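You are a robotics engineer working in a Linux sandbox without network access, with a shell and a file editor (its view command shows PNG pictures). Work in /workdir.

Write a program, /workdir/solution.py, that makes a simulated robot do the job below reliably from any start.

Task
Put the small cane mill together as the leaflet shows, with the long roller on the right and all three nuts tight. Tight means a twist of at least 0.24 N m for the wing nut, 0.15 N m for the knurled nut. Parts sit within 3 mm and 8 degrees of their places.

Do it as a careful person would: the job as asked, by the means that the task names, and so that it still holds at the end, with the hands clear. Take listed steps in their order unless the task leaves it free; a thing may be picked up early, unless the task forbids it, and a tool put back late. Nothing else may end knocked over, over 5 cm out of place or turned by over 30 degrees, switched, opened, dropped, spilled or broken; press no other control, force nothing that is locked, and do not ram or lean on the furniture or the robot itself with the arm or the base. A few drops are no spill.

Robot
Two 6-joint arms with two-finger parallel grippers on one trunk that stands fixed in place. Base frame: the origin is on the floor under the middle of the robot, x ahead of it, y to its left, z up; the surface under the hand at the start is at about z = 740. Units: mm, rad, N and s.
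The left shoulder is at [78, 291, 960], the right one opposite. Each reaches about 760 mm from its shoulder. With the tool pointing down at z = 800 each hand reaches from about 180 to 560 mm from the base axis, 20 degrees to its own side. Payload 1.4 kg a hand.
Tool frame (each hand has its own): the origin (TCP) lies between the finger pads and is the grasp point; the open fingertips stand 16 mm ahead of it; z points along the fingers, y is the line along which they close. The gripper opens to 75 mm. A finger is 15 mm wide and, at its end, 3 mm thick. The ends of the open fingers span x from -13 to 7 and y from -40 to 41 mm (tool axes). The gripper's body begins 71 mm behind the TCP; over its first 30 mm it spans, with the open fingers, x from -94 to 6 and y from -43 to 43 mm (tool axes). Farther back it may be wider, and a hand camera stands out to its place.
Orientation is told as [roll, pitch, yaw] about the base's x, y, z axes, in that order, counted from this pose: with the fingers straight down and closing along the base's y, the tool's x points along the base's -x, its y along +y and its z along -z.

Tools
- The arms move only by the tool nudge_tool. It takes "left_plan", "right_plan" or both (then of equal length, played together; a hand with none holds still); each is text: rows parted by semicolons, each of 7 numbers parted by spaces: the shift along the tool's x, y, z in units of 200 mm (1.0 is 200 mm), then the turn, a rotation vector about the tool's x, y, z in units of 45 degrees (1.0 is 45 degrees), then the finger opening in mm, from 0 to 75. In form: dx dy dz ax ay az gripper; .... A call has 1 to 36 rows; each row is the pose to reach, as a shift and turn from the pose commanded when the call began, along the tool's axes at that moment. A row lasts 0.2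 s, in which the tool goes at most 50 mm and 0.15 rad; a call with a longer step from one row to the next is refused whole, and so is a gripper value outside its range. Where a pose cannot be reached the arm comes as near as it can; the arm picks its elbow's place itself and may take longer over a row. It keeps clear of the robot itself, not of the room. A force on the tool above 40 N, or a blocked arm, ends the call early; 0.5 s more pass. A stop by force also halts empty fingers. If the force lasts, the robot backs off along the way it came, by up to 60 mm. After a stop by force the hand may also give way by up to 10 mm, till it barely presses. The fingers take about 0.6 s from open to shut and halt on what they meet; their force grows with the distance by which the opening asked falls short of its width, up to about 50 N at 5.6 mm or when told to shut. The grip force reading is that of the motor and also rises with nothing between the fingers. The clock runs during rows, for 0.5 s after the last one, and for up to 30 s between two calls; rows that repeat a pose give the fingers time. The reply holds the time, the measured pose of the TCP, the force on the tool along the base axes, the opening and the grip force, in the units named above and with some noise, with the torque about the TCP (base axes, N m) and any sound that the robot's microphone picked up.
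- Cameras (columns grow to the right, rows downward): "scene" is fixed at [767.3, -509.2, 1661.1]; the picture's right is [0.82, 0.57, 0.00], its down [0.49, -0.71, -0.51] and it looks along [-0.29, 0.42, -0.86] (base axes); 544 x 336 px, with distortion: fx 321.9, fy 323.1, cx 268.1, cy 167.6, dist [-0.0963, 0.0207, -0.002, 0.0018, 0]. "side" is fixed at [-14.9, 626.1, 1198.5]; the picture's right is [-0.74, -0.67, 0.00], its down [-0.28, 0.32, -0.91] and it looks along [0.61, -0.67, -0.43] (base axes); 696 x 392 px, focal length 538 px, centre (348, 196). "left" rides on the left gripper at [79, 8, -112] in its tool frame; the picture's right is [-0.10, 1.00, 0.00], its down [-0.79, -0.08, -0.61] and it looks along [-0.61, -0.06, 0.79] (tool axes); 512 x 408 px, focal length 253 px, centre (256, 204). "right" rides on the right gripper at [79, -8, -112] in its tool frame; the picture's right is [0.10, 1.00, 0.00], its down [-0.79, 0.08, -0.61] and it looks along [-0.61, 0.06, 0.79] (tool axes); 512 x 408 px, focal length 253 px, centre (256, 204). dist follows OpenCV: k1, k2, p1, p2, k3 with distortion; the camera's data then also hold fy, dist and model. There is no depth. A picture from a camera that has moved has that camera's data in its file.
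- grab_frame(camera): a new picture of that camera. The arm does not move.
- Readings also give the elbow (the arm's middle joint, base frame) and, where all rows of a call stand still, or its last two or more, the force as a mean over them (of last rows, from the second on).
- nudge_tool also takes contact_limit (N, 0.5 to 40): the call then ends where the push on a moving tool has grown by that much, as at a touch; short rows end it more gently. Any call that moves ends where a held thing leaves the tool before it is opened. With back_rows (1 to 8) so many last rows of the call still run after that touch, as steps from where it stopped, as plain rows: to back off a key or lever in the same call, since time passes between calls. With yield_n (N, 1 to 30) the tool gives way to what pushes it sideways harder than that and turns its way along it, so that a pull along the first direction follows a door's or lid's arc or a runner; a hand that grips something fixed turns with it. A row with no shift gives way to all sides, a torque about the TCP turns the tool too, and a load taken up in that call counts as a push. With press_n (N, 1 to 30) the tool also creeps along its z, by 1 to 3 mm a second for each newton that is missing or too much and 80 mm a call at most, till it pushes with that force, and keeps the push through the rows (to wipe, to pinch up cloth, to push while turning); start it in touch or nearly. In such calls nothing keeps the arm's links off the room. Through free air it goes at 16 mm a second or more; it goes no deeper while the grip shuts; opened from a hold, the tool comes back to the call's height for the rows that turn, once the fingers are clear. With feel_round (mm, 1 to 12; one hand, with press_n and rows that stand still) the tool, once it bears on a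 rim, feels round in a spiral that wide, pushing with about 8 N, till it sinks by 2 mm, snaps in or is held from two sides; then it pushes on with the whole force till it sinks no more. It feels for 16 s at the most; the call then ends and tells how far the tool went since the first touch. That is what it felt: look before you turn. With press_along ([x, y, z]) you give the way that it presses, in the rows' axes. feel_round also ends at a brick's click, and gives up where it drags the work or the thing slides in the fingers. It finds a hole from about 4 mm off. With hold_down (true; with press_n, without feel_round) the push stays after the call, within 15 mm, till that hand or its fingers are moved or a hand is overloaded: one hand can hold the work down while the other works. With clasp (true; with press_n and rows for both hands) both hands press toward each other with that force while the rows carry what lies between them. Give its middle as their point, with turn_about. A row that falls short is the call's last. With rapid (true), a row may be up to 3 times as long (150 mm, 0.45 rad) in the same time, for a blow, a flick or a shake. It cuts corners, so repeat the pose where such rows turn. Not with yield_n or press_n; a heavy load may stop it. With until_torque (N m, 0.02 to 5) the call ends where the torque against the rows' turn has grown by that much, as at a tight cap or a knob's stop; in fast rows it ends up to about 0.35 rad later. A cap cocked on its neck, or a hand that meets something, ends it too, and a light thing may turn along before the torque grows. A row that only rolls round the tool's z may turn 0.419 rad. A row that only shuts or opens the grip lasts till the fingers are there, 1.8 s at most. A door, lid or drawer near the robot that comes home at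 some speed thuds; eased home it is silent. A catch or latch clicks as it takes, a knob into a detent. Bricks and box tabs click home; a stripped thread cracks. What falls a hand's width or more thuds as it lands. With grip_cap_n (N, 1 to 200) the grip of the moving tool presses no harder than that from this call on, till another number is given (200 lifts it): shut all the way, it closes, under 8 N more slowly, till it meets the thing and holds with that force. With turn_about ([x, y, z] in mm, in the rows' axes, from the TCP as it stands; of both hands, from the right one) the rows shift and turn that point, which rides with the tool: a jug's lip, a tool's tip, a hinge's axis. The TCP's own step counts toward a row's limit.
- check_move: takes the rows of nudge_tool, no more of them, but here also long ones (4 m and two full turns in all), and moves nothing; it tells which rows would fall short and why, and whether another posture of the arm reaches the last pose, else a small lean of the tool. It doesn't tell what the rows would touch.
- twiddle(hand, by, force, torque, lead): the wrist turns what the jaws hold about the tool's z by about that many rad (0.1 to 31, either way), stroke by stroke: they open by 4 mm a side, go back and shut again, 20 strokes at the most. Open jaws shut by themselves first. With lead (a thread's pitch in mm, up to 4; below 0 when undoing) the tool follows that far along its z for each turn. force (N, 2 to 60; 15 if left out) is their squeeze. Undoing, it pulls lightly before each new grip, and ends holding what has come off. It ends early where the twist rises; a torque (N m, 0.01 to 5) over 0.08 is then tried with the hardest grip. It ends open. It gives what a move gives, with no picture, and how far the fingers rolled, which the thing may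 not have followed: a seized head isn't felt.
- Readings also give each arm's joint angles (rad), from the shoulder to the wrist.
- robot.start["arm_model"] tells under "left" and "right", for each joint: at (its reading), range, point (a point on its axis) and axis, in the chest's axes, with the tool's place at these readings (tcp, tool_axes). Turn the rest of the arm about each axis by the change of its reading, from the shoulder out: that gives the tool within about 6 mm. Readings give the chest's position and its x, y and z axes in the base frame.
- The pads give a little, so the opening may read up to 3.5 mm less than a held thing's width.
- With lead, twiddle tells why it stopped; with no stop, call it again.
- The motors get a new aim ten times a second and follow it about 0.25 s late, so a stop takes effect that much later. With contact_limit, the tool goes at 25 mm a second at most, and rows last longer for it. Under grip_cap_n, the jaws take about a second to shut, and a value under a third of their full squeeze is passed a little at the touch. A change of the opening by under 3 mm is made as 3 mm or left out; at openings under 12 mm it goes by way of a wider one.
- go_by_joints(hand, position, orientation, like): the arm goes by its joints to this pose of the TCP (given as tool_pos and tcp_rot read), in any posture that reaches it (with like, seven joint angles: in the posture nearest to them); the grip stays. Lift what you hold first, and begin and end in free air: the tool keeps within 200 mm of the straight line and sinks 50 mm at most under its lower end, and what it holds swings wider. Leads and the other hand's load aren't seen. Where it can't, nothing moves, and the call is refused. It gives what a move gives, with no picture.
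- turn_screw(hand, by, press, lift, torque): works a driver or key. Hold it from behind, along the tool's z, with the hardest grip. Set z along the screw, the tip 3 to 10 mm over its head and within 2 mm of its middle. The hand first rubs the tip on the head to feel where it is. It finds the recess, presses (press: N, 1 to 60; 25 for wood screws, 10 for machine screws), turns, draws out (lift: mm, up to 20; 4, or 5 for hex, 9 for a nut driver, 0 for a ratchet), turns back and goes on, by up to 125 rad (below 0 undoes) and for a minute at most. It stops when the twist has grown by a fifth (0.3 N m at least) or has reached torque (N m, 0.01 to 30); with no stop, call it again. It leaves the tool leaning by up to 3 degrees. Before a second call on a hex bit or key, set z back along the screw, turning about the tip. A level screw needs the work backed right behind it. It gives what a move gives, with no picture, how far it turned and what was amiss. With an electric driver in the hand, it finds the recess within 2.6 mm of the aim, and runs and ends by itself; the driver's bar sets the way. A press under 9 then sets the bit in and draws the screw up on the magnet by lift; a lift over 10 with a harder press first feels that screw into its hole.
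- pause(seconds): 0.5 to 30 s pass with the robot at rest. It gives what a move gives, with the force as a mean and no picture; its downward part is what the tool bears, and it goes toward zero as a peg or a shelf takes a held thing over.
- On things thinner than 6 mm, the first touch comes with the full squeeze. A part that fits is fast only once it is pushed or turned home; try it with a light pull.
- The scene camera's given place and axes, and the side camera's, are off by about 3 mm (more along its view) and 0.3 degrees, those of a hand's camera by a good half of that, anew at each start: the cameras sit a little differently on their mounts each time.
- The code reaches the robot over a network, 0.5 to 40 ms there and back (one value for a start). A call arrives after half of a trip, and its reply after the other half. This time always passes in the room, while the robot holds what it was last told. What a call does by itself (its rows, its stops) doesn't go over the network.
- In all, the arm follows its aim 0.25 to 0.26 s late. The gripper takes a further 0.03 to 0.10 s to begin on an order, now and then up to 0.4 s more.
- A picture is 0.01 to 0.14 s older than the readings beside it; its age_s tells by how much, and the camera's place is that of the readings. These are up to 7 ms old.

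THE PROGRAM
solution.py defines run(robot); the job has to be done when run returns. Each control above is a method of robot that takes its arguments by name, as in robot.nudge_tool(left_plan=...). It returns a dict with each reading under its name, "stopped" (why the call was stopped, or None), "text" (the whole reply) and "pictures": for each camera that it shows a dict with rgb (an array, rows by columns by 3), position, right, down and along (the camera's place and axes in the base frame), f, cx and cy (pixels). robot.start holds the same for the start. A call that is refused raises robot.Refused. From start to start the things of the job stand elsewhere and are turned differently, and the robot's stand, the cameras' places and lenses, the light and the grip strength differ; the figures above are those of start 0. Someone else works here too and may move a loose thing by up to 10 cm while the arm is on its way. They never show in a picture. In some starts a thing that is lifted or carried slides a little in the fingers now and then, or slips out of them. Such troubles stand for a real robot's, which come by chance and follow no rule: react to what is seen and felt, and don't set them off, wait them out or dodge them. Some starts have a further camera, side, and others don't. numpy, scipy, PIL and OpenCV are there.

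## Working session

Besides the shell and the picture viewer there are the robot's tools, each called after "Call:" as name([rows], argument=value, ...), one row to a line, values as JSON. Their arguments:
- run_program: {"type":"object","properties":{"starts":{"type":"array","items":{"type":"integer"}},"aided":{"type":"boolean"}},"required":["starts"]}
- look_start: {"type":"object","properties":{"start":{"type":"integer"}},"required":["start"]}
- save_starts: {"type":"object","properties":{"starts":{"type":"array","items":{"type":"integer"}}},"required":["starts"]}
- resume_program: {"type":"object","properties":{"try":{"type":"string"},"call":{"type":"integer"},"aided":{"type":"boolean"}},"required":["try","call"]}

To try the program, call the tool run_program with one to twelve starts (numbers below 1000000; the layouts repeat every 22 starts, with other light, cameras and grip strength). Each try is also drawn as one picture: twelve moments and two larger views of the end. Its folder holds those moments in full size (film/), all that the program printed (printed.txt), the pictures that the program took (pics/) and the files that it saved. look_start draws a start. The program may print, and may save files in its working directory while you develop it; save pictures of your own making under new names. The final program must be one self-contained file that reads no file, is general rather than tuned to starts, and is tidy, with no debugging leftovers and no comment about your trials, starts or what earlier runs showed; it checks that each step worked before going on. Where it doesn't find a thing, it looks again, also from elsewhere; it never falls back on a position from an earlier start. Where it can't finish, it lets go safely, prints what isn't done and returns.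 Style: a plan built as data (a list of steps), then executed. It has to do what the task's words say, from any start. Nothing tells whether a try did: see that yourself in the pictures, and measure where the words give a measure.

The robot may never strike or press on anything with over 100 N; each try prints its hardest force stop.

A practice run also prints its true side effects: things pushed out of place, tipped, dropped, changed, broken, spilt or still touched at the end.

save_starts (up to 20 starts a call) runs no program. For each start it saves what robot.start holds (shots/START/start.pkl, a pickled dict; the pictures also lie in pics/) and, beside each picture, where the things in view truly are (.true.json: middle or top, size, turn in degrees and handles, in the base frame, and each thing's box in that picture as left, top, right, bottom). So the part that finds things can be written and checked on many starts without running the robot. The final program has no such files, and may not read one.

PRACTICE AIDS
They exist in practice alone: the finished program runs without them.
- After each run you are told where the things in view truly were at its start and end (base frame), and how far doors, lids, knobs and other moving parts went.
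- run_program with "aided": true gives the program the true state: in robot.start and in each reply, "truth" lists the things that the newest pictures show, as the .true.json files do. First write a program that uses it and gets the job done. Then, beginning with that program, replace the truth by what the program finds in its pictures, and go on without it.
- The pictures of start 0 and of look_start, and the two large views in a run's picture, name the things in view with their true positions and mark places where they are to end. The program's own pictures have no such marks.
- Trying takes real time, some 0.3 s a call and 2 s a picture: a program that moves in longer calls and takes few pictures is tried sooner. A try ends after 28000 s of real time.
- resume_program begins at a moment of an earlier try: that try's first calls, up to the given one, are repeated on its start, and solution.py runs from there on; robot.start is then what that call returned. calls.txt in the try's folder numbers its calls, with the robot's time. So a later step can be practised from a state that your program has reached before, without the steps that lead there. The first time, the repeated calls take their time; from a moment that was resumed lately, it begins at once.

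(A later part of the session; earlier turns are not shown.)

```bash
cd /workdir; grep "TAKE\|TROUBLE\|found\|=====\|STOPPED\|REVISIT\|still lost\|heard" runs/063_start41/log.txt | sed 's/  */ /g' | cut -c1-170
```

```text
#214 322s REVISIT short roller 3
#224 338s REVISITED short roller lost
#224 338s REVISIT bush 3
#229 350s REVISITED bush kept
#229 350s REVISIT bush 4
#239 364s REVISITED bush lost
#239 364s REVISIT strainer 3
#244 375s REVISITED strainer kept
#246 381s ===== 2 press in the left bush
#249 386s found short roller [607. -77. 761.] yaw 91 lean 90 dir 89 off 259 
#249 386s still lost ['bush']
#258 402s found short roller [608. -74. 760.] yaw 92 lean 88 dir 91 off 255 
#258 402s still lost ['bush']
#269 426s found bush [ 411. -287. 752.] yaw 87 lean 87 dir 87 off 426 
#269 426s still lost []
#280 446s found bush [ 413. -297. 753.] yaw -61 lean 70 dir -60 off 410 
#280 446s still lost []
#283 455s TAKE bush right cost 7.0 at [ 406. -284. 748.] head -65 tilt -17 goal [390. 0. 740.] lean 68>0 tilt 50 width 25.2
#308 501s found bush [385. -3. 755.] yaw 0 lean 0 dir 0 off 190 
#308 501s still lost []
#317 515s found bush [386. -4. 755.] yaw 0 lean 0 dir 0 off 190 
#317 515s still lost []
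#320 521s TAKE bush right cost 0.9 at [386. -3. 740.] head 44 tilt 30 goal [538. -30. 781.] lean 1>0 tilt 30 width 25.2
#364 582s ===== 3 see that the left bush is home
#364 582s ===== 4 press in the right bush
#364 582s ===== 5 see that the right bush is home
#364 582s ===== 6 stand the short roller on the left
#369 594s TROUBLE no hand can carry the short roller on @ plan_next < fetch < fit_part
#372 614s ===== 6 stand the short roller on the left
#372 614s TROUBLE no hand reaches the short roller @ fetch < fit_part
#372 614s ===== 6 stand the short roller on the left
#375 619s found short roller [607. -78. 761.] yaw 90 lean 91 dir 89 off 260 
#375 619s still lost []
#384 636s found short roller [609. -76. 760.] yaw 91 lean 88 dir 92 off 256 
#384 636s still lost []
#387 649s TAKE short roller right cost 10.9 at [ 611. -120. 758.] head 2 tilt 30 goal [361. 96. 762.] lean 89>90 tilt 20 width 55.3
#411 704s found short roller [333. 60. 761.] yaw -125 lean 91 dir -121 off 292 
#411 704s still lost []
#420 722s found short roller [333. 61. 761.] yaw -123 lean 88 dir -122 off 291 
#420 722s still lost []
#423 731s TAKE short roller left cost 5.2 at [356. 95. 760.] head -123 tilt -30 goal [644. 136. 747.] lean 90>0 tilt 60 width 43.6
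#462 811s found short roller [643. 135. 790.] yaw 14 lean 0 dir 0 off 2 
#462 811s still lost []
#471 825s found short roller [644. 135. 790.] yaw 103 lean 0 dir 0 off 2 
#471 825s still lost []
#474 835s TAKE short roller left cost 1.2 at [645. 135. 748.] head 12 tilt 45 goal [538. -30. 788.] lean 1>0 tilt 45 width 8.2
#508 882s ===== 7 see that the short roller is upright
#508 882s ===== 8 stand the long roller on the right
#513 891s TAKE long roller left cost 4.2 at [648. 64. 748.] head 2 tilt 45 goal [538. -78. 787.] lean 1>0 tilt 45 width 8.2
#557 967s ===== 9 see that the long roller is upright
#557 967s ===== 10 lay the bridge plate on
#562 978s TAKE plate left cost 0.1 at [416. 153. 752.] head -64 tilt 20 goal [340. -60. 740.] lean 0>0 tilt 20 width 32
#585 1019s TAKE plate right cost 0.0 at [340. -51. 739.] head 59 tilt 25 goal [ 440. -420. 740.] lean 1>0 tilt 25 width 32
#607 1055s TAKE plate right cost 0.0 at [ 434. -418. 739.] head -31 tilt 25 goal [ 390. -420. 740.] lean 0>0 tilt 25 width 32
#628 1083s TAKE plate right cost 0.0 at [ 384. -419. 739.] head -30 tilt 25 goal [ 390. -420. 740.] lean 1>0 tilt 25 width 32
#649 1109s TAKE plate right cost 0.0 at [ 386. -418. 739.] head -30 tilt 25 goal [ 390. -420. 740.] lean 1>0 tilt 25 width 32
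#672 1138s TAKE plate right cost 0.0 at [ 387. -419. 739.] head -30 tilt 25 goal [ 390. -420. 740.] lean 1>0 tilt 25 width 32
#695 1168s TAKE plate right cost 0.0 at [ 386. -419. 739.] head -30 tilt 25 goal [ 390. -420. 740.] lean 1>0 tilt 25 width 32
#718 1198s TROUBLE no hand can carry the plate on @ plan_next < fetch < fit_part
#721 1204s ===== 10 lay the bridge plate on
#724 1208s TAKE plate right cost 0.0 at [ 387. -419. 739.] head -30 tilt 25 goal [ 390. -420. 740.] lean 1>0 tilt 25 width 32
#747 1237s TAKE plate right cost 0.0 at [ 386. -418. 739.] head -30 tilt 25 goal [ 390. -420. 740.] lean 1>0 tilt 25 width 32
#768 1264s TAKE plate right cost 0.0 at [ 386. -419. 739.] head -30 tilt 25 goal [ 390. -420. 740.] lean 1>0 tilt 25 width 32
#791 1293s TAKE plate right cost 0.0 at [ 387. -419. 739.] head -30 tilt 25 goal [ 390. -420. 740.] lean 1>0 tilt 25 width 32
#812 1319s TAKE plate right cost 0.0 at [ 387. -419. 739.] head -30 tilt 25 goal [ 390. -420. 740.] lean 1>0 tilt 25 width 32
#833 1346s TAKE plate right cost 0.0 at [ 385. -419. 739.] head -30 tilt 25 goal [ 390. -420. 740.] lean 1>0 tilt 25 width 32
#854 1372s TAKE plate right cost 0.0 at [ 386. -419. 739.] head -30 tilt 25 goal [ 390. -420. 740.] lean 1>0 tilt 25 width 32
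#875 1399s TROUBLE no hand can carry the plate on @ plan_next < fetch < fit_part
#878 1406s ===== 10 lay the bridge plate on
#881 1410s TAKE plate right cost 0.0 at [ 388. -419. 740.] head -30 tilt 25 goal [ 390. -420. 740.] lean 1>0 tilt 25 width 32
#904 1440s TAKE plate right cost 0.0 at [ 388. -419. 740.] head -30 tilt 25 goal [ 390. -420. 740.] lean 0>0 tilt 25 width 32
#925 1466s TAKE plate right cost 0.0 at [ 387. -419. 740.] head -30 tilt 25 goal [ 390. -420. 740.] lean 1>0 tilt 25 width 32
#946 1494s TAKE plate right cost 0.0 at [ 388. -418. 739.] head -30 tilt 25 goal [ 390. -420. 740.] lean 1>0 tilt 25 width 32
#967 1521s TAKE plate right cost 0.0 at [ 388. -419. 740.] head -30 tilt 25 goal [ 390. -420. 740.] lean 1>0 tilt 25 width 32
#990 1552s TAKE plate right cost 0.0 at [ 386. -418. 739.] head -30 tilt 25 goal [ 390. -420. 740.] lean 1>0 tilt 25 width 32
#1011 1580s TAKE plate right cost 0.0 at [ 386. -418. 740.] head -30 tilt 25 goal [ 390. -420. 740.] lean 0>0 tilt 25 width 32
#1036 1614s TROUBLE no hand can carry the plate on @ plan_next < fetch < fit_part
#1039 1621s ===== 10 lay the bridge plate on
#1042 1625s TAKE plate right cost 0.0 at [ 388. -420. 740.] head -30 tilt 25 goal [ 390. -420. 740.] lean 1>0 tilt 25 width 32
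#1063 1652s TAKE plate right cost 0.0 at [ 387. -419. 740.] head -30 tilt 25 goal [ 390. -420. 740.] lean 1>0 tilt 25 width 32
#1084 1680s TAKE plate right cost 0.0 at [ 388. -419. 740.] head -30 tilt 25 goal [ 390. -420. 740.] lean 1>0 tilt 25 width 32
#1107 1711s TAKE plate right cost 0.0 at [ 387. -418. 740.] head -30 tilt 25 goal [ 390. -420. 740.] lean 0>0 tilt 25 width 32
#1130 1741s TAKE plate right cost 0.0 at [ 387. -420. 740.] head -30 tilt 25 goal [ 390. -420. 740.] lean 1>0 tilt 25 width 32
#1151 1768s TAKE plate right cost 0.0 at [ 387. -419. 740.] head -30 tilt 25 goal [ 390. -420. 740.] lean 0>0 tilt 25 width 32
#1174 1799s TAKE plate right cost 0.0 at [ 387. -420. 740.] head -30 tilt 25 goal [ 390. -420. 740.] lean 1>0 tilt 25 width 32
#1197 1829s TAKE plate right cost 11.5 at [ 387. -419. 740.] head -30 tilt 40 goal [538. -55. 859.] lean 0>0 tilt 40 width 32
#1293 1996s TROUBLE the plate does not go in @ run < fit_part
#1308 2031s REVISIT strainer 3
#1311 2036s REVISITED strainer kept
#1313 2042s ===== 10 lay the bridge plate on
#1316 2047s TAKE plate right cost 0.0 at [ 385. -418. 739.] head -30 tilt 25 goal [ 390. -420. 740.] lean 1>0 tilt 25 width 32
#1339 2076s TAKE plate right cost 0.0 at [ 388. -419. 740.] head -30 tilt 25 goal [ 390. -420. 740.] lean 0>0 tilt 25 width 32
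#1360 2103s TAKE plate right cost 0.0 at [ 388. -419. 740.] head -30 tilt 25 goal [ 390. -420. 740.] lean 0>0 tilt 25 width 32
#1381 2130s TAKE plate right cost 0.0 at [ 387. -420. 740.] head -30 tilt 25 goal [ 390. -420. 740.] lean 1>0 tilt 25 width 32
#1402 2157s TAKE plate right cost 0.0 at [ 387. -420. 740.] head -30 tilt 25 goal [ 390. -420. 740.] lean 1>0 tilt 25 width 32
#1423 2184s TAKE plate right cost 0.0 at [ 387. -420. 740.] head -30 tilt 25 goal [ 390. -420. 740.] lean 0>0 tilt 25 width 32
#1444 2212s TAKE plate right cost 0.0 at [ 386. -417. 740.] head -30 tilt 25 goal [ 390. -420. 740.] lean 1>0 tilt 25 width 32
#1465 2239s TAKE plate right cost 12.0 at [ 386. -420. 740.] head -30 tilt 40 goal [538. -56. 859.] lean 1>0 tilt 40 width 32
#1578 2423s TROUBLE the plate does not go in @ run < fit_part
#1593 2457s ===== 10 lay the bridge plate on
#1596 2462s TAKE plate right cost 0.0 at [ 383. -418. 740.] head -30 tilt 25 goal [ 390. -420. 740.] lean 0>0 tilt 25 width 32
#1619 2493s TAKE plate right cost 0.0 at [ 387. -419. 740.] head -30 tilt 25 goal [ 390. -420. 740.] lean 0>0 tilt 25 width 32
#1644 2526s TAKE plate right cost 0.0 at [ 387. -419. 740.] head -30 tilt 25 goal [ 390. -420. 740.] lean 0>0 tilt 25 width 32
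#1665 2553s TAKE plate right cost 0.0 at [ 387. -418. 740.] head -30 tilt 25 goal [ 390. -420. 740.] lean 0>0 tilt 25 width 32
#1686 2580s TAKE plate right cost 0.0 at [ 388. -419. 740.] head -30 tilt 25 goal [ 390. -420. 740.] lean 1>0 tilt 25 width 32
#1707 2607s TAKE plate right cost 0.0 at [ 388. -418. 740.] head -30 tilt 25 goal [ 390. -420. 740.] lean 1>0 tilt 25 width 32
#1730 2637s TAKE plate right cost 0.0 at [ 388. -419. 740.] head -30 tilt 25 goal [ 390. -420. 740.] lean 1>0 tilt 25 width 32
#1753 2668s TAKE plate right cost 10.5 at [ 387. -420. 740.] head -30 tilt 45 goal [538. -56. 859.] lean 1>0 tilt 45 width 32
```

View /workdir/runs/063_start41/film.png

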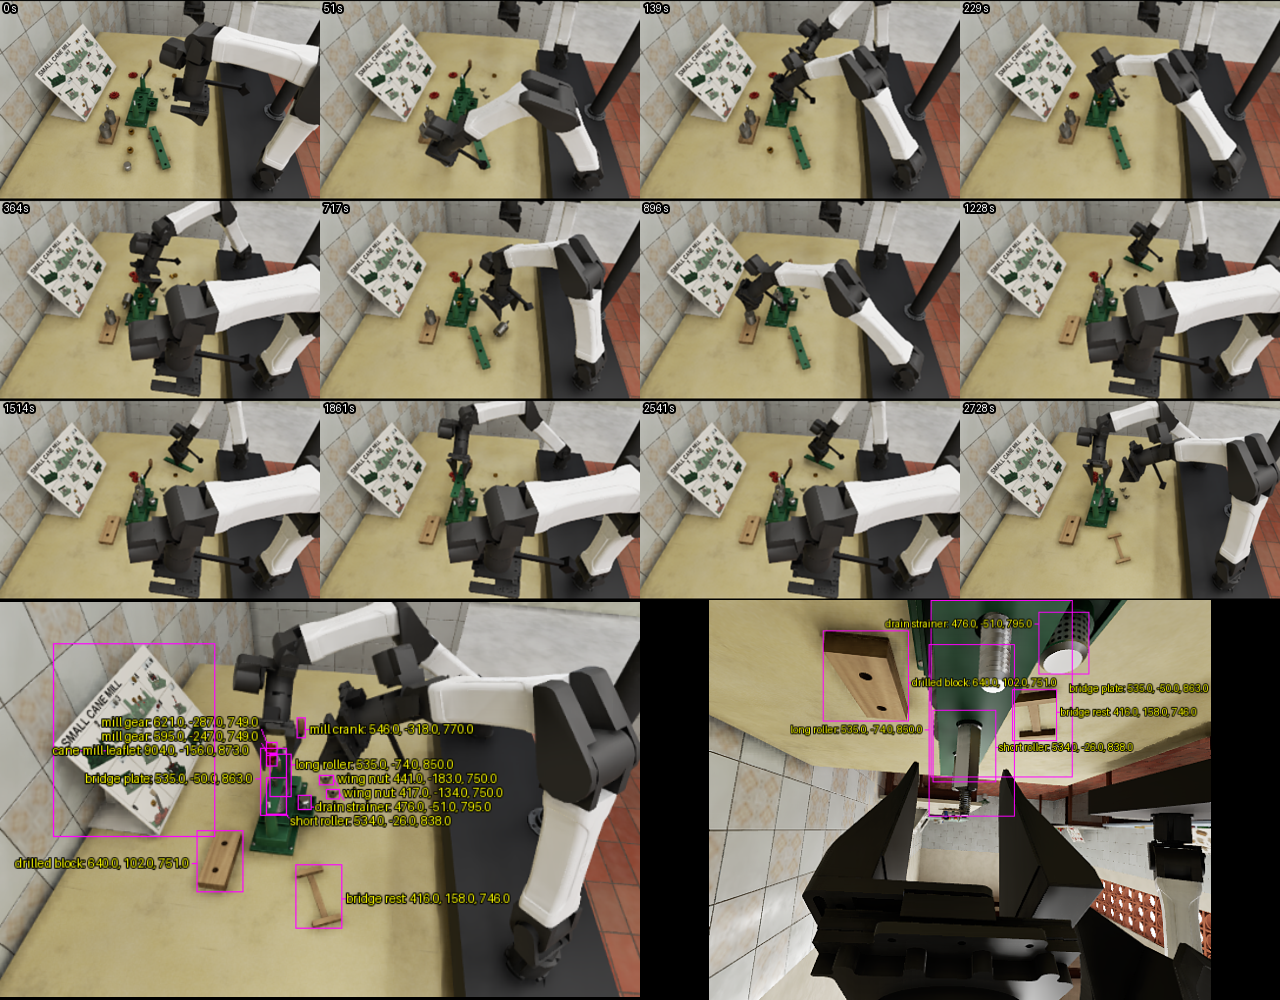

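```bash
cd /workdir && wc -l src/*.py mill.py
```

```text
    32 src/00_head.py
   154 src/10_geometry.py
   306 src/20_shapes.py
   207 src/30_sight.py
    99 src/40_belief.py
   248 src/50_arm.py
   307 src/60_world.py
   213 src/70_routes.py
   171 src/75_grips.py
   172 src/80_handling.py
   258 src/85_fitting.py
   166 src/90_nuts.py
   119 src/95_plan.py
  2452 mill.py
  4904 total
```

```bash
cd /workdir && cat src/75_grips.py src/70_routes.py
```

```text
# ------------------------------------------------------------------------------------- grips

# Where the fingertips go on a thing, the tool's headings that come to the same there, the width that
# the fingers meet and how far that may vary, the tilts in degrees that keep the hand off the rest of
# it, how far the fingertips reach past the point, and the tool's roll.  All is in the thing's own axes.
Grip = namedtuple('Grip', 'point headings width leeway tilts depth roll', defaults=[3.5, range(0, 71, 5), 0, 0])
ROUND, SQUARE = tuple(np.arange(24) * 15 * DEG), tuple(np.arange(4) * QUARTER)
GRIPS = {
    'strainer': [Grip((0, 0, 17), ROUND, 28.6)],
    'bush': [Grip((0, 0, 16.3), ROUND, 25.2)],
    'short roller': [Grip((0, 0, 88), SQUARE, 8.2)],
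    'long roller': [Grip((0, 0, 92), SQUARE, 8.2)],
    'plate': [Grip((0, 0, 2.5), SQUARE[::2], 32)],
    'wing nut': [Grip((0, 0, 4), SQUARE[::2], 15.5)],
    'gear': [Grip((0, 0, 14), SQUARE, 17)],
    'crank': [Grip((42, 0, 4), (0,), 11, tilts=range(20, 71, 5)), Grip((42, 0, 4), (np.pi,), 11)],
    'knurled nut': [Grip((0, 0, 4), ROUND, 25)],
}
KNOB_GRIPS = [Grip((102.1, 0, 31), (heading,), 22.4, depth=6) for heading in ROUND]
# These will do for moving a thing on the table, but are not exact enough for fitting it.
ROUGH_GRIPS = {'crank': KNOB_GRIPS, 'gear': [Grip((0, 0, 14), ROUND, 21, 7)]}
FROM_ABOVE, FROM_BELOW = range(-125, 126, 5), range(140, 236, 5)
BARREL = [Grip((0, 0, 45), ROUND, 43.6, 3.5, range(-180, 180, 5), 8),
          Grip((0, 0, 41.6), tuple(np.arange(72) * 5 * DEG), 55.3, 3.5, both(90), -9, QUARTER)]
FALLEN_GRIPS = {
    'strainer': [Grip((0, 0, 20), ROUND, 28.6, 3.5, FROM_ABOVE, 5), Grip((0, 0, 10), ROUND, 28.6, 3.5, FROM_BELOW, 5)],
    'bush': [Grip((0, 0, 15.5), ROUND, 25.2, 3.5, FROM_ABOVE, 4), Grip((0, 0, 4), ROUND, 16.5, 3.5, FROM_BELOW, 3.5)],
    'short roller': BARREL,
    'long roller': BARREL,
    'wing nut': [Grip((0, 0, 16), (QUARTER, -QUARTER), 36, 3.5, FROM_ABOVE, 2)],
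    'crank': [Grip((102.1, 0, 34), (heading,), 22.4, 3.5, FROM_ABOVE, 4) for heading in ROUND],
    'knurled nut': [Grip((0, 0, 8), ROUND, 25, 3.5, FROM_ABOVE, 3)],
}
WEIGHTS = {'short roller': 5.5, 'long roller': 5.6, 'plate': 4.0, 'crank': 1.3, 'gear': 0.8, 'bush': 0.4}
GAPE = 18
Hold = namedtuple('Hold', 'arm grip tilt')
Carry = namedtuple('Carry', 'cost arm grip tilt tool goal', defaults=[None] * 5)


def table_grips(thing):
    return FALLEN_GRIPS[thing.kind] if fallen(thing.pose) else GRIPS[thing.kind] + ROUGH_GRIPS.get(thing.kind, [])


@functools.cache
def tool_poses(grip):
    """All the tilts of a grip, and the tool's poses for them."""
    ways = list(itertools.product(grip.headings, grip.tilts))
    poses = [grip_pose(grip.point, heading, tilt * DEG) @ flat_pose(z=grip.depth, yaw=grip.roll) for heading, tilt in ways]
    return np.array([tilt for _, tilt in ways]), np.array(poses)


class Place:
    """The ways to hold a thing that stands at one of these poses, and what each costs."""

    def __init__(self, world, thing, poses, grips, care=1, rise=40):
        self.rooms = {(arm, width): Room(world, arm, width + GAPE, thing, alone=True)
                      for arm in world.arms for width in {grip.width for grip in grips}}
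        self.options, self.chosen, self.poses, self.grips = {}, {}, poses, grips
        for arm, grip, S in itertools.product(world.arms, grips, poses):
            tilts, tools = tool_poses(grip)
            tools, across = S @ tools, rot_z(bearing(arm, apply(S, grip.point)))[:, 1]
            usable = (abs(tilt_of(tools) - 16 * DEG) < 55 * DEG) & (abs(tools[:, 2, 1]) < 0.55) & (tools[:, :3, 1] @ across > -0.2)
            for tilt, T in zip(tilts[usable], tools[usable]):
                failures = sum(tried.arm is arm and abs(tried.tilt - tilt) < 8 for tried in world.tried)
                cost = care * max(strain(arm, T), strain(arm, shifted(T, rise * UP))) + 0.5 * failures ** 2
                if cost < np.inf:
                    cost += ((tilt_of(T) - 0.4) / 0.4) ** 2 / 2 + (T[2, 1] / 0.2) ** 2
                    self.options.setdefault(Hold(arm, grip, tilt), []).append((cost, T))

    def least(self, hold):
        return min(cost for cost, _ in self.options[hold])

    def best(self, hold):
        """The cost, with the room round the hand counted in, and the tool's pose."""
        if hold not in self.chosen:
            self.chosen[hold] = cheapest(self.options[hold], self.rooms[hold.arm, hold.grip.width].crowding)
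        return self.chosen[hold]


def place_of(world, thing, grips):
    return Place(world, thing, [upright(thing.pose)], grips)


def plan_carry(start, end):
    """The best way to carry a thing from one place to another; the tool's pose is in the thing's axes."""
    def extra(hold):
        return sum(place.best(hold)[0] - place.least(hold) for place in (start, end))

    cost, hold = cheapest([(start.least(hold) + end.least(hold), hold) for hold in start.options if hold in end.options], extra)
    if hold is None:
        return Carry(np.inf)
    tool = inverse(start.poses[0]) @ start.best(hold)[1]
    return Carry(cost, *hold, tool, end.best(hold)[1] @ inverse(tool))


def plan_hold(place):
    """The best way to hold a thing where it is."""
    carry = plan_carry(place, place)
    if not carry.arm:
        raise Trouble('no hand can get at it')
    return carry


def free_spots(world, thing, lie):
    """Poses with room round them in which a thing that lies so can be put down, the handiest first."""
    if 'roller' in thing.kind and not fallen(lie):
        holes = [world.block.pose @ pose(hole) for hole in HOLES]
        return (T for T in holes if all(np.linalg.norm(other.position - T[:3, 3]) > 20 for other in world.things if other is not thing))
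    room, handy = Room(world, world.left, ignore=thing, alone=True), 330 if fallen(thing.pose) else 390
    spots = [flat_pose(x, y, TABLE, yaw) @ lie
             for x in range(340, 560, 50) for y in range(-420, 421, 60) for yaw in yaws(thing.kind, 30 * DEG, lie)]

    def remoteness(T):
        middle = apply(T, thing.shape.centre)
        reach = min(np.linalg.norm((middle - arm.linkage.foot)[:2]) for arm in world.arms)
        return abs(reach - handy) + 0.3 * np.linalg.norm(middle - thing.position)

    return (T for T in sorted(spots, key=remoteness) if room.gap(thing.shape, T) > 30)


def plan_relay(world, thing, end, bound):
    """The first leg of a carry by way of the table, if both legs together cost less than the bound."""
    start, best = place_of(world, thing, table_grips(thing)), None
    for count, T in enumerate(free_spots(world, thing, lie_of(thing))):
        if best and bound < 4 + count / 6:
            break
        onward = plan_carry(Place(world, thing, [T], end.grips), end).cost
        leg = onward < bound and plan_carry(start, Place(world, thing, [T], start.grips))
        if leg and leg.cost + onward < bound:
            best, bound = leg, leg.cost + onward
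    return best


def plan_next(world, thing, end, may_relay):
    """The next carry on a thing's way to this place, and whether it gets there; what has fallen is first turned back."""
    if fallen(thing.pose):
        end = Place(world, thing, list(itertools.islice(free_spots(world, thing, lie_of(thing, True)), 150)), table_grips(thing))
    carry = plan_carry(place_of(world, thing, end.grips), end)
    leg = may_relay and carry.cost > 8 and plan_relay(world, thing, end, carry.cost - 4)
    if not leg and not carry.arm:
        raise Trouble(f'no hand can carry the {thing.kind} on')
    return leg or carry, not leg and not fallen(thing.pose)


Sweep = namedtuple('Sweep', 'arm first last tilt')
NUT_GAPE = {'wing nut': 54, 'knurled nut': 44}


def nut_hold(world, seat, heading, tilt):
    """The fingertips go low on the nut, but stay clear of what lies under it."""
    height = (seat.tight + np.clip(world.on_mill(world.fitted[seat])[2, 3], seat.tight, seat.place[2])) / 2 + 6
    return grip_pose(apply(world.mill.pose, (*seat.place[:2], height)), heading, tilt)


def plan_sweep(world, seat, arms):
    """The arm, tilt and run of headings with which a nut is best turned."""
    options, nut = [], world.fitted[seat]
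    for arm, tilt in itertools.product(arms, np.array([26, 32, 38, 46, 54]) * DEG):
        room = Room(world, arm, NUT_GAPE[nut.kind], nut, alone=not world.steadying)
        headings = bearing(arm, nut.position) + np.arange(60, -61, -5) * DEG
        tools = [nut_hold(world, seat, heading, tilt) for heading in headings]
        free = [strain(arm, T) < 2.2 and (room.gaps(T)[0] > [0, 0, 12, 12]).all() for T in tools]
        for usable, run in itertools.groupby(zip(free, headings), lambda pair: pair[0]):
            run = [heading for _, heading in run]
            if usable and len(run) > 6:
                options.append((run[0] - run[-1] - 1.5 * abs(tilt - 32 * DEG), Sweep(arm, run[0], run[-1], tilt)))
    if not options:
        raise Trouble(f'no hand can turn the {nut.kind}')
    return max(options, key=lambda option: option[0])[1]


# ------------------------------------------------------------------------------------ routes

def grip_pose(point, heading, tilt):
    """The tool's pose with the middle of its fingertips at this point."""
    R = tool_axes(heading, tilt)
    return pose(point - R @ NIB, R)


def bearing(arm, point):
    return np.arctan2(*(point - arm.linkage.foot)[1::-1])


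def strain(arm, T):
    """How awkward this tool pose is for the arm; infinite if it is out of reach or meets the robot's body."""
    q = arm.linkage.solve(shifted(T, -arm.errors[6:9])) - arm.errors[:6]
    ends = np.minimum(q - Linkage.LOW, Linkage.HIGH - q)
    if arm.linkage.room(q) < 0.08 or (apply(T, [(92, 0, -128), (-100, 0, -150)])[:, 0] < [190, 245]).any():
        return np.inf
    return (max(0, 1.15 - q[2]) / 0.25) ** 2 + ((np.maximum(0.25 - ends, 0) / 0.15) ** 2).sum() + 0.3 * (q[4] - QUARTER) ** 2


def hand_parts(arm, opening):
    return [(part.shape, pose((0, side * opening, 0))) for part, side in zip(arm.parts, (-0.5, 0.5, 0, 0))]


class Room:
    """Tells how far a hand, and what it holds, stays from everything else."""

    REACH = 40.0
    LEAST = np.array([[-0.4, -0.4, 8, 8], [-0.3, -0.3, 4, 4]])
    COMFORT = np.array([[12, 12, 28, 28], [0, 0, 14, 14]])

    def __init__(self, world, arm, opening=None, ignore=None, alone=False):
        self.parts = hand_parts(arm, opening or arm.opening)
        if arm.held and arm.held is not ignore:
            self.parts.append((arm.held.shape, arm.held.local))
        others = [] if alone else arm.partner.parts
        self.bodies = [(thing.shape, inverse(thing.pose)) for thing in world.things + others
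                       if thing is not arm.held and thing is not ignore]

    def reserve(self, arm, opening, T):
        """Keeps free the place that another hand will take at this pose."""
        self.bodies += [(shape, inverse(T @ local)) for shape, local in hand_parts(arm, opening)]

    def gap(self, part, P):
        least = self.REACH
        for shape, back in self.bodies:
            if np.linalg.norm(apply(back @ P, part.centre) - shape.centre) < shape.radius + part.radius + least:
                least = min(least, shape.gap(apply(back @ P, part.skin), max(least, 0)))
        return least

    def gaps(self, T):
        """The free space round each of the hand's parts, and half its height, with the tool at this pose."""
        placed = [(part, T @ local) for part, local in self.parts]
        return np.array([[self.gap(part, P) for part, P in placed],
                         [((part.skin @ P[2, :3]).min() + P[2, 3] - TABLE) / 2 for part, P in placed]])

    def crowding(self, T):
        gaps = self.gaps(T)[:, :4]
        return np.inf if (gaps < self.LEAST).any() else ((np.maximum(self.COMFORT - gaps, 0) / 7) ** 2).sum()


def ranked(options, extra):
    """The (cost, choice) pairs, cheapest first, once each choice's extra cost is added; that is worked out only as needed."""
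    queue = sorted((cost, index, False, choice) for index, (cost, choice) in enumerate(options))
    while queue and queue[0][0] < np.inf:
        cost, index, complete, choice = heapq.heappop(queue)
        if complete:
            yield cost, choice
        else:
            heapq.heappush(queue, (cost + extra(choice), index, True, choice))


def cheapest(options, extra):
    return next(ranked(options, extra), (np.inf, None))


def stride(arm, a, b, pace):
    """Postures from a to b, at most about this many millimetres apart and closer at both ends."""
    step = difference(arm.linkage.forward(a), arm.linkage.forward(b))
    count = int(1.5 * max(np.linalg.norm(step[:3]), 250 * np.linalg.norm(step[3:]), 200 * abs(b - a).max()) / pace) + 1
    return [a + (b - a) * (1 - np.cos(angle)) / 2 for angle in np.linspace(0, np.pi, count + 1)[1:]]


def raised(arm, q, level):
    """A posture with the tool lifted to this height, and drawn in as far as that takes."""
    T = arm.true_pose(q)
    if level < T[2, 3] + 5:
        return q
    inward = unit((arm.linkage.foot - T[:3, 3]) * [1, 1, 0])
    postures = [arm.posture(shifted(T, (level - T[2, 3]) * UP + way * inward)) for way in range(0, 150, 10)]
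    return Linkage.within(next((each for each in postures if each[2] > min(q[2], 0.75)), postures[-1]), 0.07)


def backed_off(arm, q):
    """A posture with the tool drawn back along the fingers and out to the arm's own side."""
    T = arm.true_pose(q)
    return Linkage.within(arm.posture(shifted(T, -50 * T[:3, 2] + [0, -50 * arm.linkage.sign, 0])), 0.07)


def feasible(world, arm, postures, afterwards=()):
    """Asks the robot whether the arm can go through these postures, and the other arm then through those."""
    other = arm.partner
    postures = postures[::-1][::1 + len(postures) // 30][::-1]
    plans = arm.plan((q, arm.grip) for q in postures + postures[-1:] * len(afterwards))
    if afterwards:
        plans.update(other.plan((q, other.grip) for q in [other.aim] * len(postures) + afterwards))
    return not any('fall short' in key for key in world.robot.check_move(**plans))


def route(world, arm, goal, opening, afterwards):
    """The lowest way to a true pose that keeps clear of everything: the postures on the way up, and those after."""
    rooms, start, end = (Room(world, arm), Room(world, arm, opening)), arm.q, arm.posture(goal)
    ends = [(T[:3, 3], room.gaps(T)) for room, T in zip(rooms, (arm.pose, goal))]
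    home = arm.posture(parking(arm))

    def postures(corners, pace):
        return [q for a, b in zip(corners, corners[1:]) if a is not b for q in stride(arm, a, b, pace)]

    def squeeze(legs):
        worst = 0
        for room, q in ((room, q) for room, leg in zip(rooms, legs) for q in postures(leg, 22)):
            T = arm.true_pose(q)
            needed = np.min([gaps + 0.25 * np.linalg.norm(T[:3, 3] - at) - 3 for at, gaps in ends], 0)
            worst = max(worst, (np.minimum(needed, 22) - room.gaps(T)).max())
            if worst > 12:
                return np.inf
        return worst

    low, ways = min(at[2] for at, _ in ends), []
    for out, back in ((start, end), (backed_off(arm, start), end), (start, backed_off(arm, end))):
        for level, via in itertools.product(np.arange(low, max(low, 1080) + 1, 25), ([], [home])):
            cost, top = 0.01 * (level - low) + 3 * len(via) + 4 * (out is not start or back is not end), raised(arm, out, level)
            ways.append((cost, ([start, out, top], [top, *via, raised(arm, back, level), back, end])))
    for _, legs in itertools.islice(ranked(ways, squeeze), 8):
        up, onward = (postures(leg, 30) for leg in legs)
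        if feasible(world, arm, up + onward, afterwards):
            return up, onward
    return None


def go_to_any(world, arm, choices, opening=None, afterwards=()):
    """Goes to the first of the (cost, pose) pairs to which there is a way; tells whether there was one."""
    for _, goal in itertools.islice(choices, 8):
        way = route(world, arm, goal, opening, afterwards)
        if way:
            arm.follow(way[0] + way[1], [arm.grip] * len(way[0]) + [opening or arm.grip] * len(way[1]))
            return True
    return False


def travel(world, arm, goal, opening=None):
    if not go_to_any(world, arm, [(0, goal)], opening):
        raise Trouble(f'no free way for the {arm.side} arm')


def parking(arm):
    return pose((300, -380 * arm.linkage.sign, 1020), tool_axes(0, 0))


def parked(arm):
    return np.linalg.norm(arm.position - parking(arm)[:3, 3]) < 40


def park(world, arm):
    if arm is not world.steadying and not arm.held and not parked(arm):
        travel(world, arm, parking(arm), 75)


def clear_hands(world):
    for arm in world.arms:
        park(world, arm)


def overlook(world, arm, point, side=0, height=220):
    """Brings this arm's camera over a point, which then shows clear of the fingers."""
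    options, room = [], Room(world, arm, 75)
    for turn, tilt, extra in itertools.product(range(-60, 61, 20), range(-12, 55, 6), (0, 40, 80)):
        R = tool_axes(bearing(arm, point) + turn * DEG, tilt * DEG)
        sight, eye = R @ [-0.34, 0, 0.94], R @ arm.camera.local[:3, 3]
        T = pose(point + sight * (eye[2] + height + extra) / sight[2] - eye, R)
        options.append((strain(arm, T) + abs(tilt - abs(side) / 2) / 15 + abs(turn - side) / 20 + extra / 40, T))
    return go_to_any(world, arm, ranked(options, lambda T: 0 if room.gaps(T).min() > 22 else np.inf), 75)


def watch(world, arm, point, depth=0):
    """Brings this arm's camera to where it sees the point well, while the other hand may go down by the depth."""
    other = arm.partner
    room, across = Room(world, arm, 75), unit(point - other.camera.position)
    screens = list(room.bodies)
    for rise in (-depth, 35):
        room.reserve(other, other.opening + GAPE, shifted(other.pose, rise * UP))
    ring = point + np.array([(12 * np.cos(a), 12 * np.sin(a), 3) for a in np.arange(8) * np.pi / 4])

    def view(T):
        eye = apply(T, arm.camera.local[:3, 3])
        hidden = sum(shape.hides(apply(back, ring), apply(back, eye), 2) for shape, back in screens) > 0
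        least = min(room.gaps(T).min(), room.REACH)
        wrists = (each.linkage.chain(q)[1][3:5] for each, q in ((arm, arm.posture(T)), (other, other.q)))
        apart = cdist(*wrists).min()
        return np.inf if least < 18 or apart < 150 else 6 * hidden.mean() + (room.REACH - least) / 8 + max(0, 210 - apart) / 20

    options = []
    for turn, tilt, ahead in itertools.product(range(-75, 76, 15), range(0, 61, 12), (80, 110, 140, 180)):
        R = tool_axes(bearing(arm, point) + turn * DEG, tilt * DEG)
        T = pose(point - ahead * R[:, 2], R)
        alike = unit(point - apply(T, arm.camera.local[:3, 3])) @ across
        options.append((strain(arm, T) / 2 + ahead / 50 + 5 * alike ** 2 + abs(tilt - 30) / 30, T))
    closer = np.array([-8, 8 * other.linkage.sign, 0])
    afterwards = [other.posture(shifted(other.pose, closer + rise * UP)) for rise in (0, 30, -depth)]
    return go_to_any(world, arm, ranked(options, view), 75, afterwards)
```

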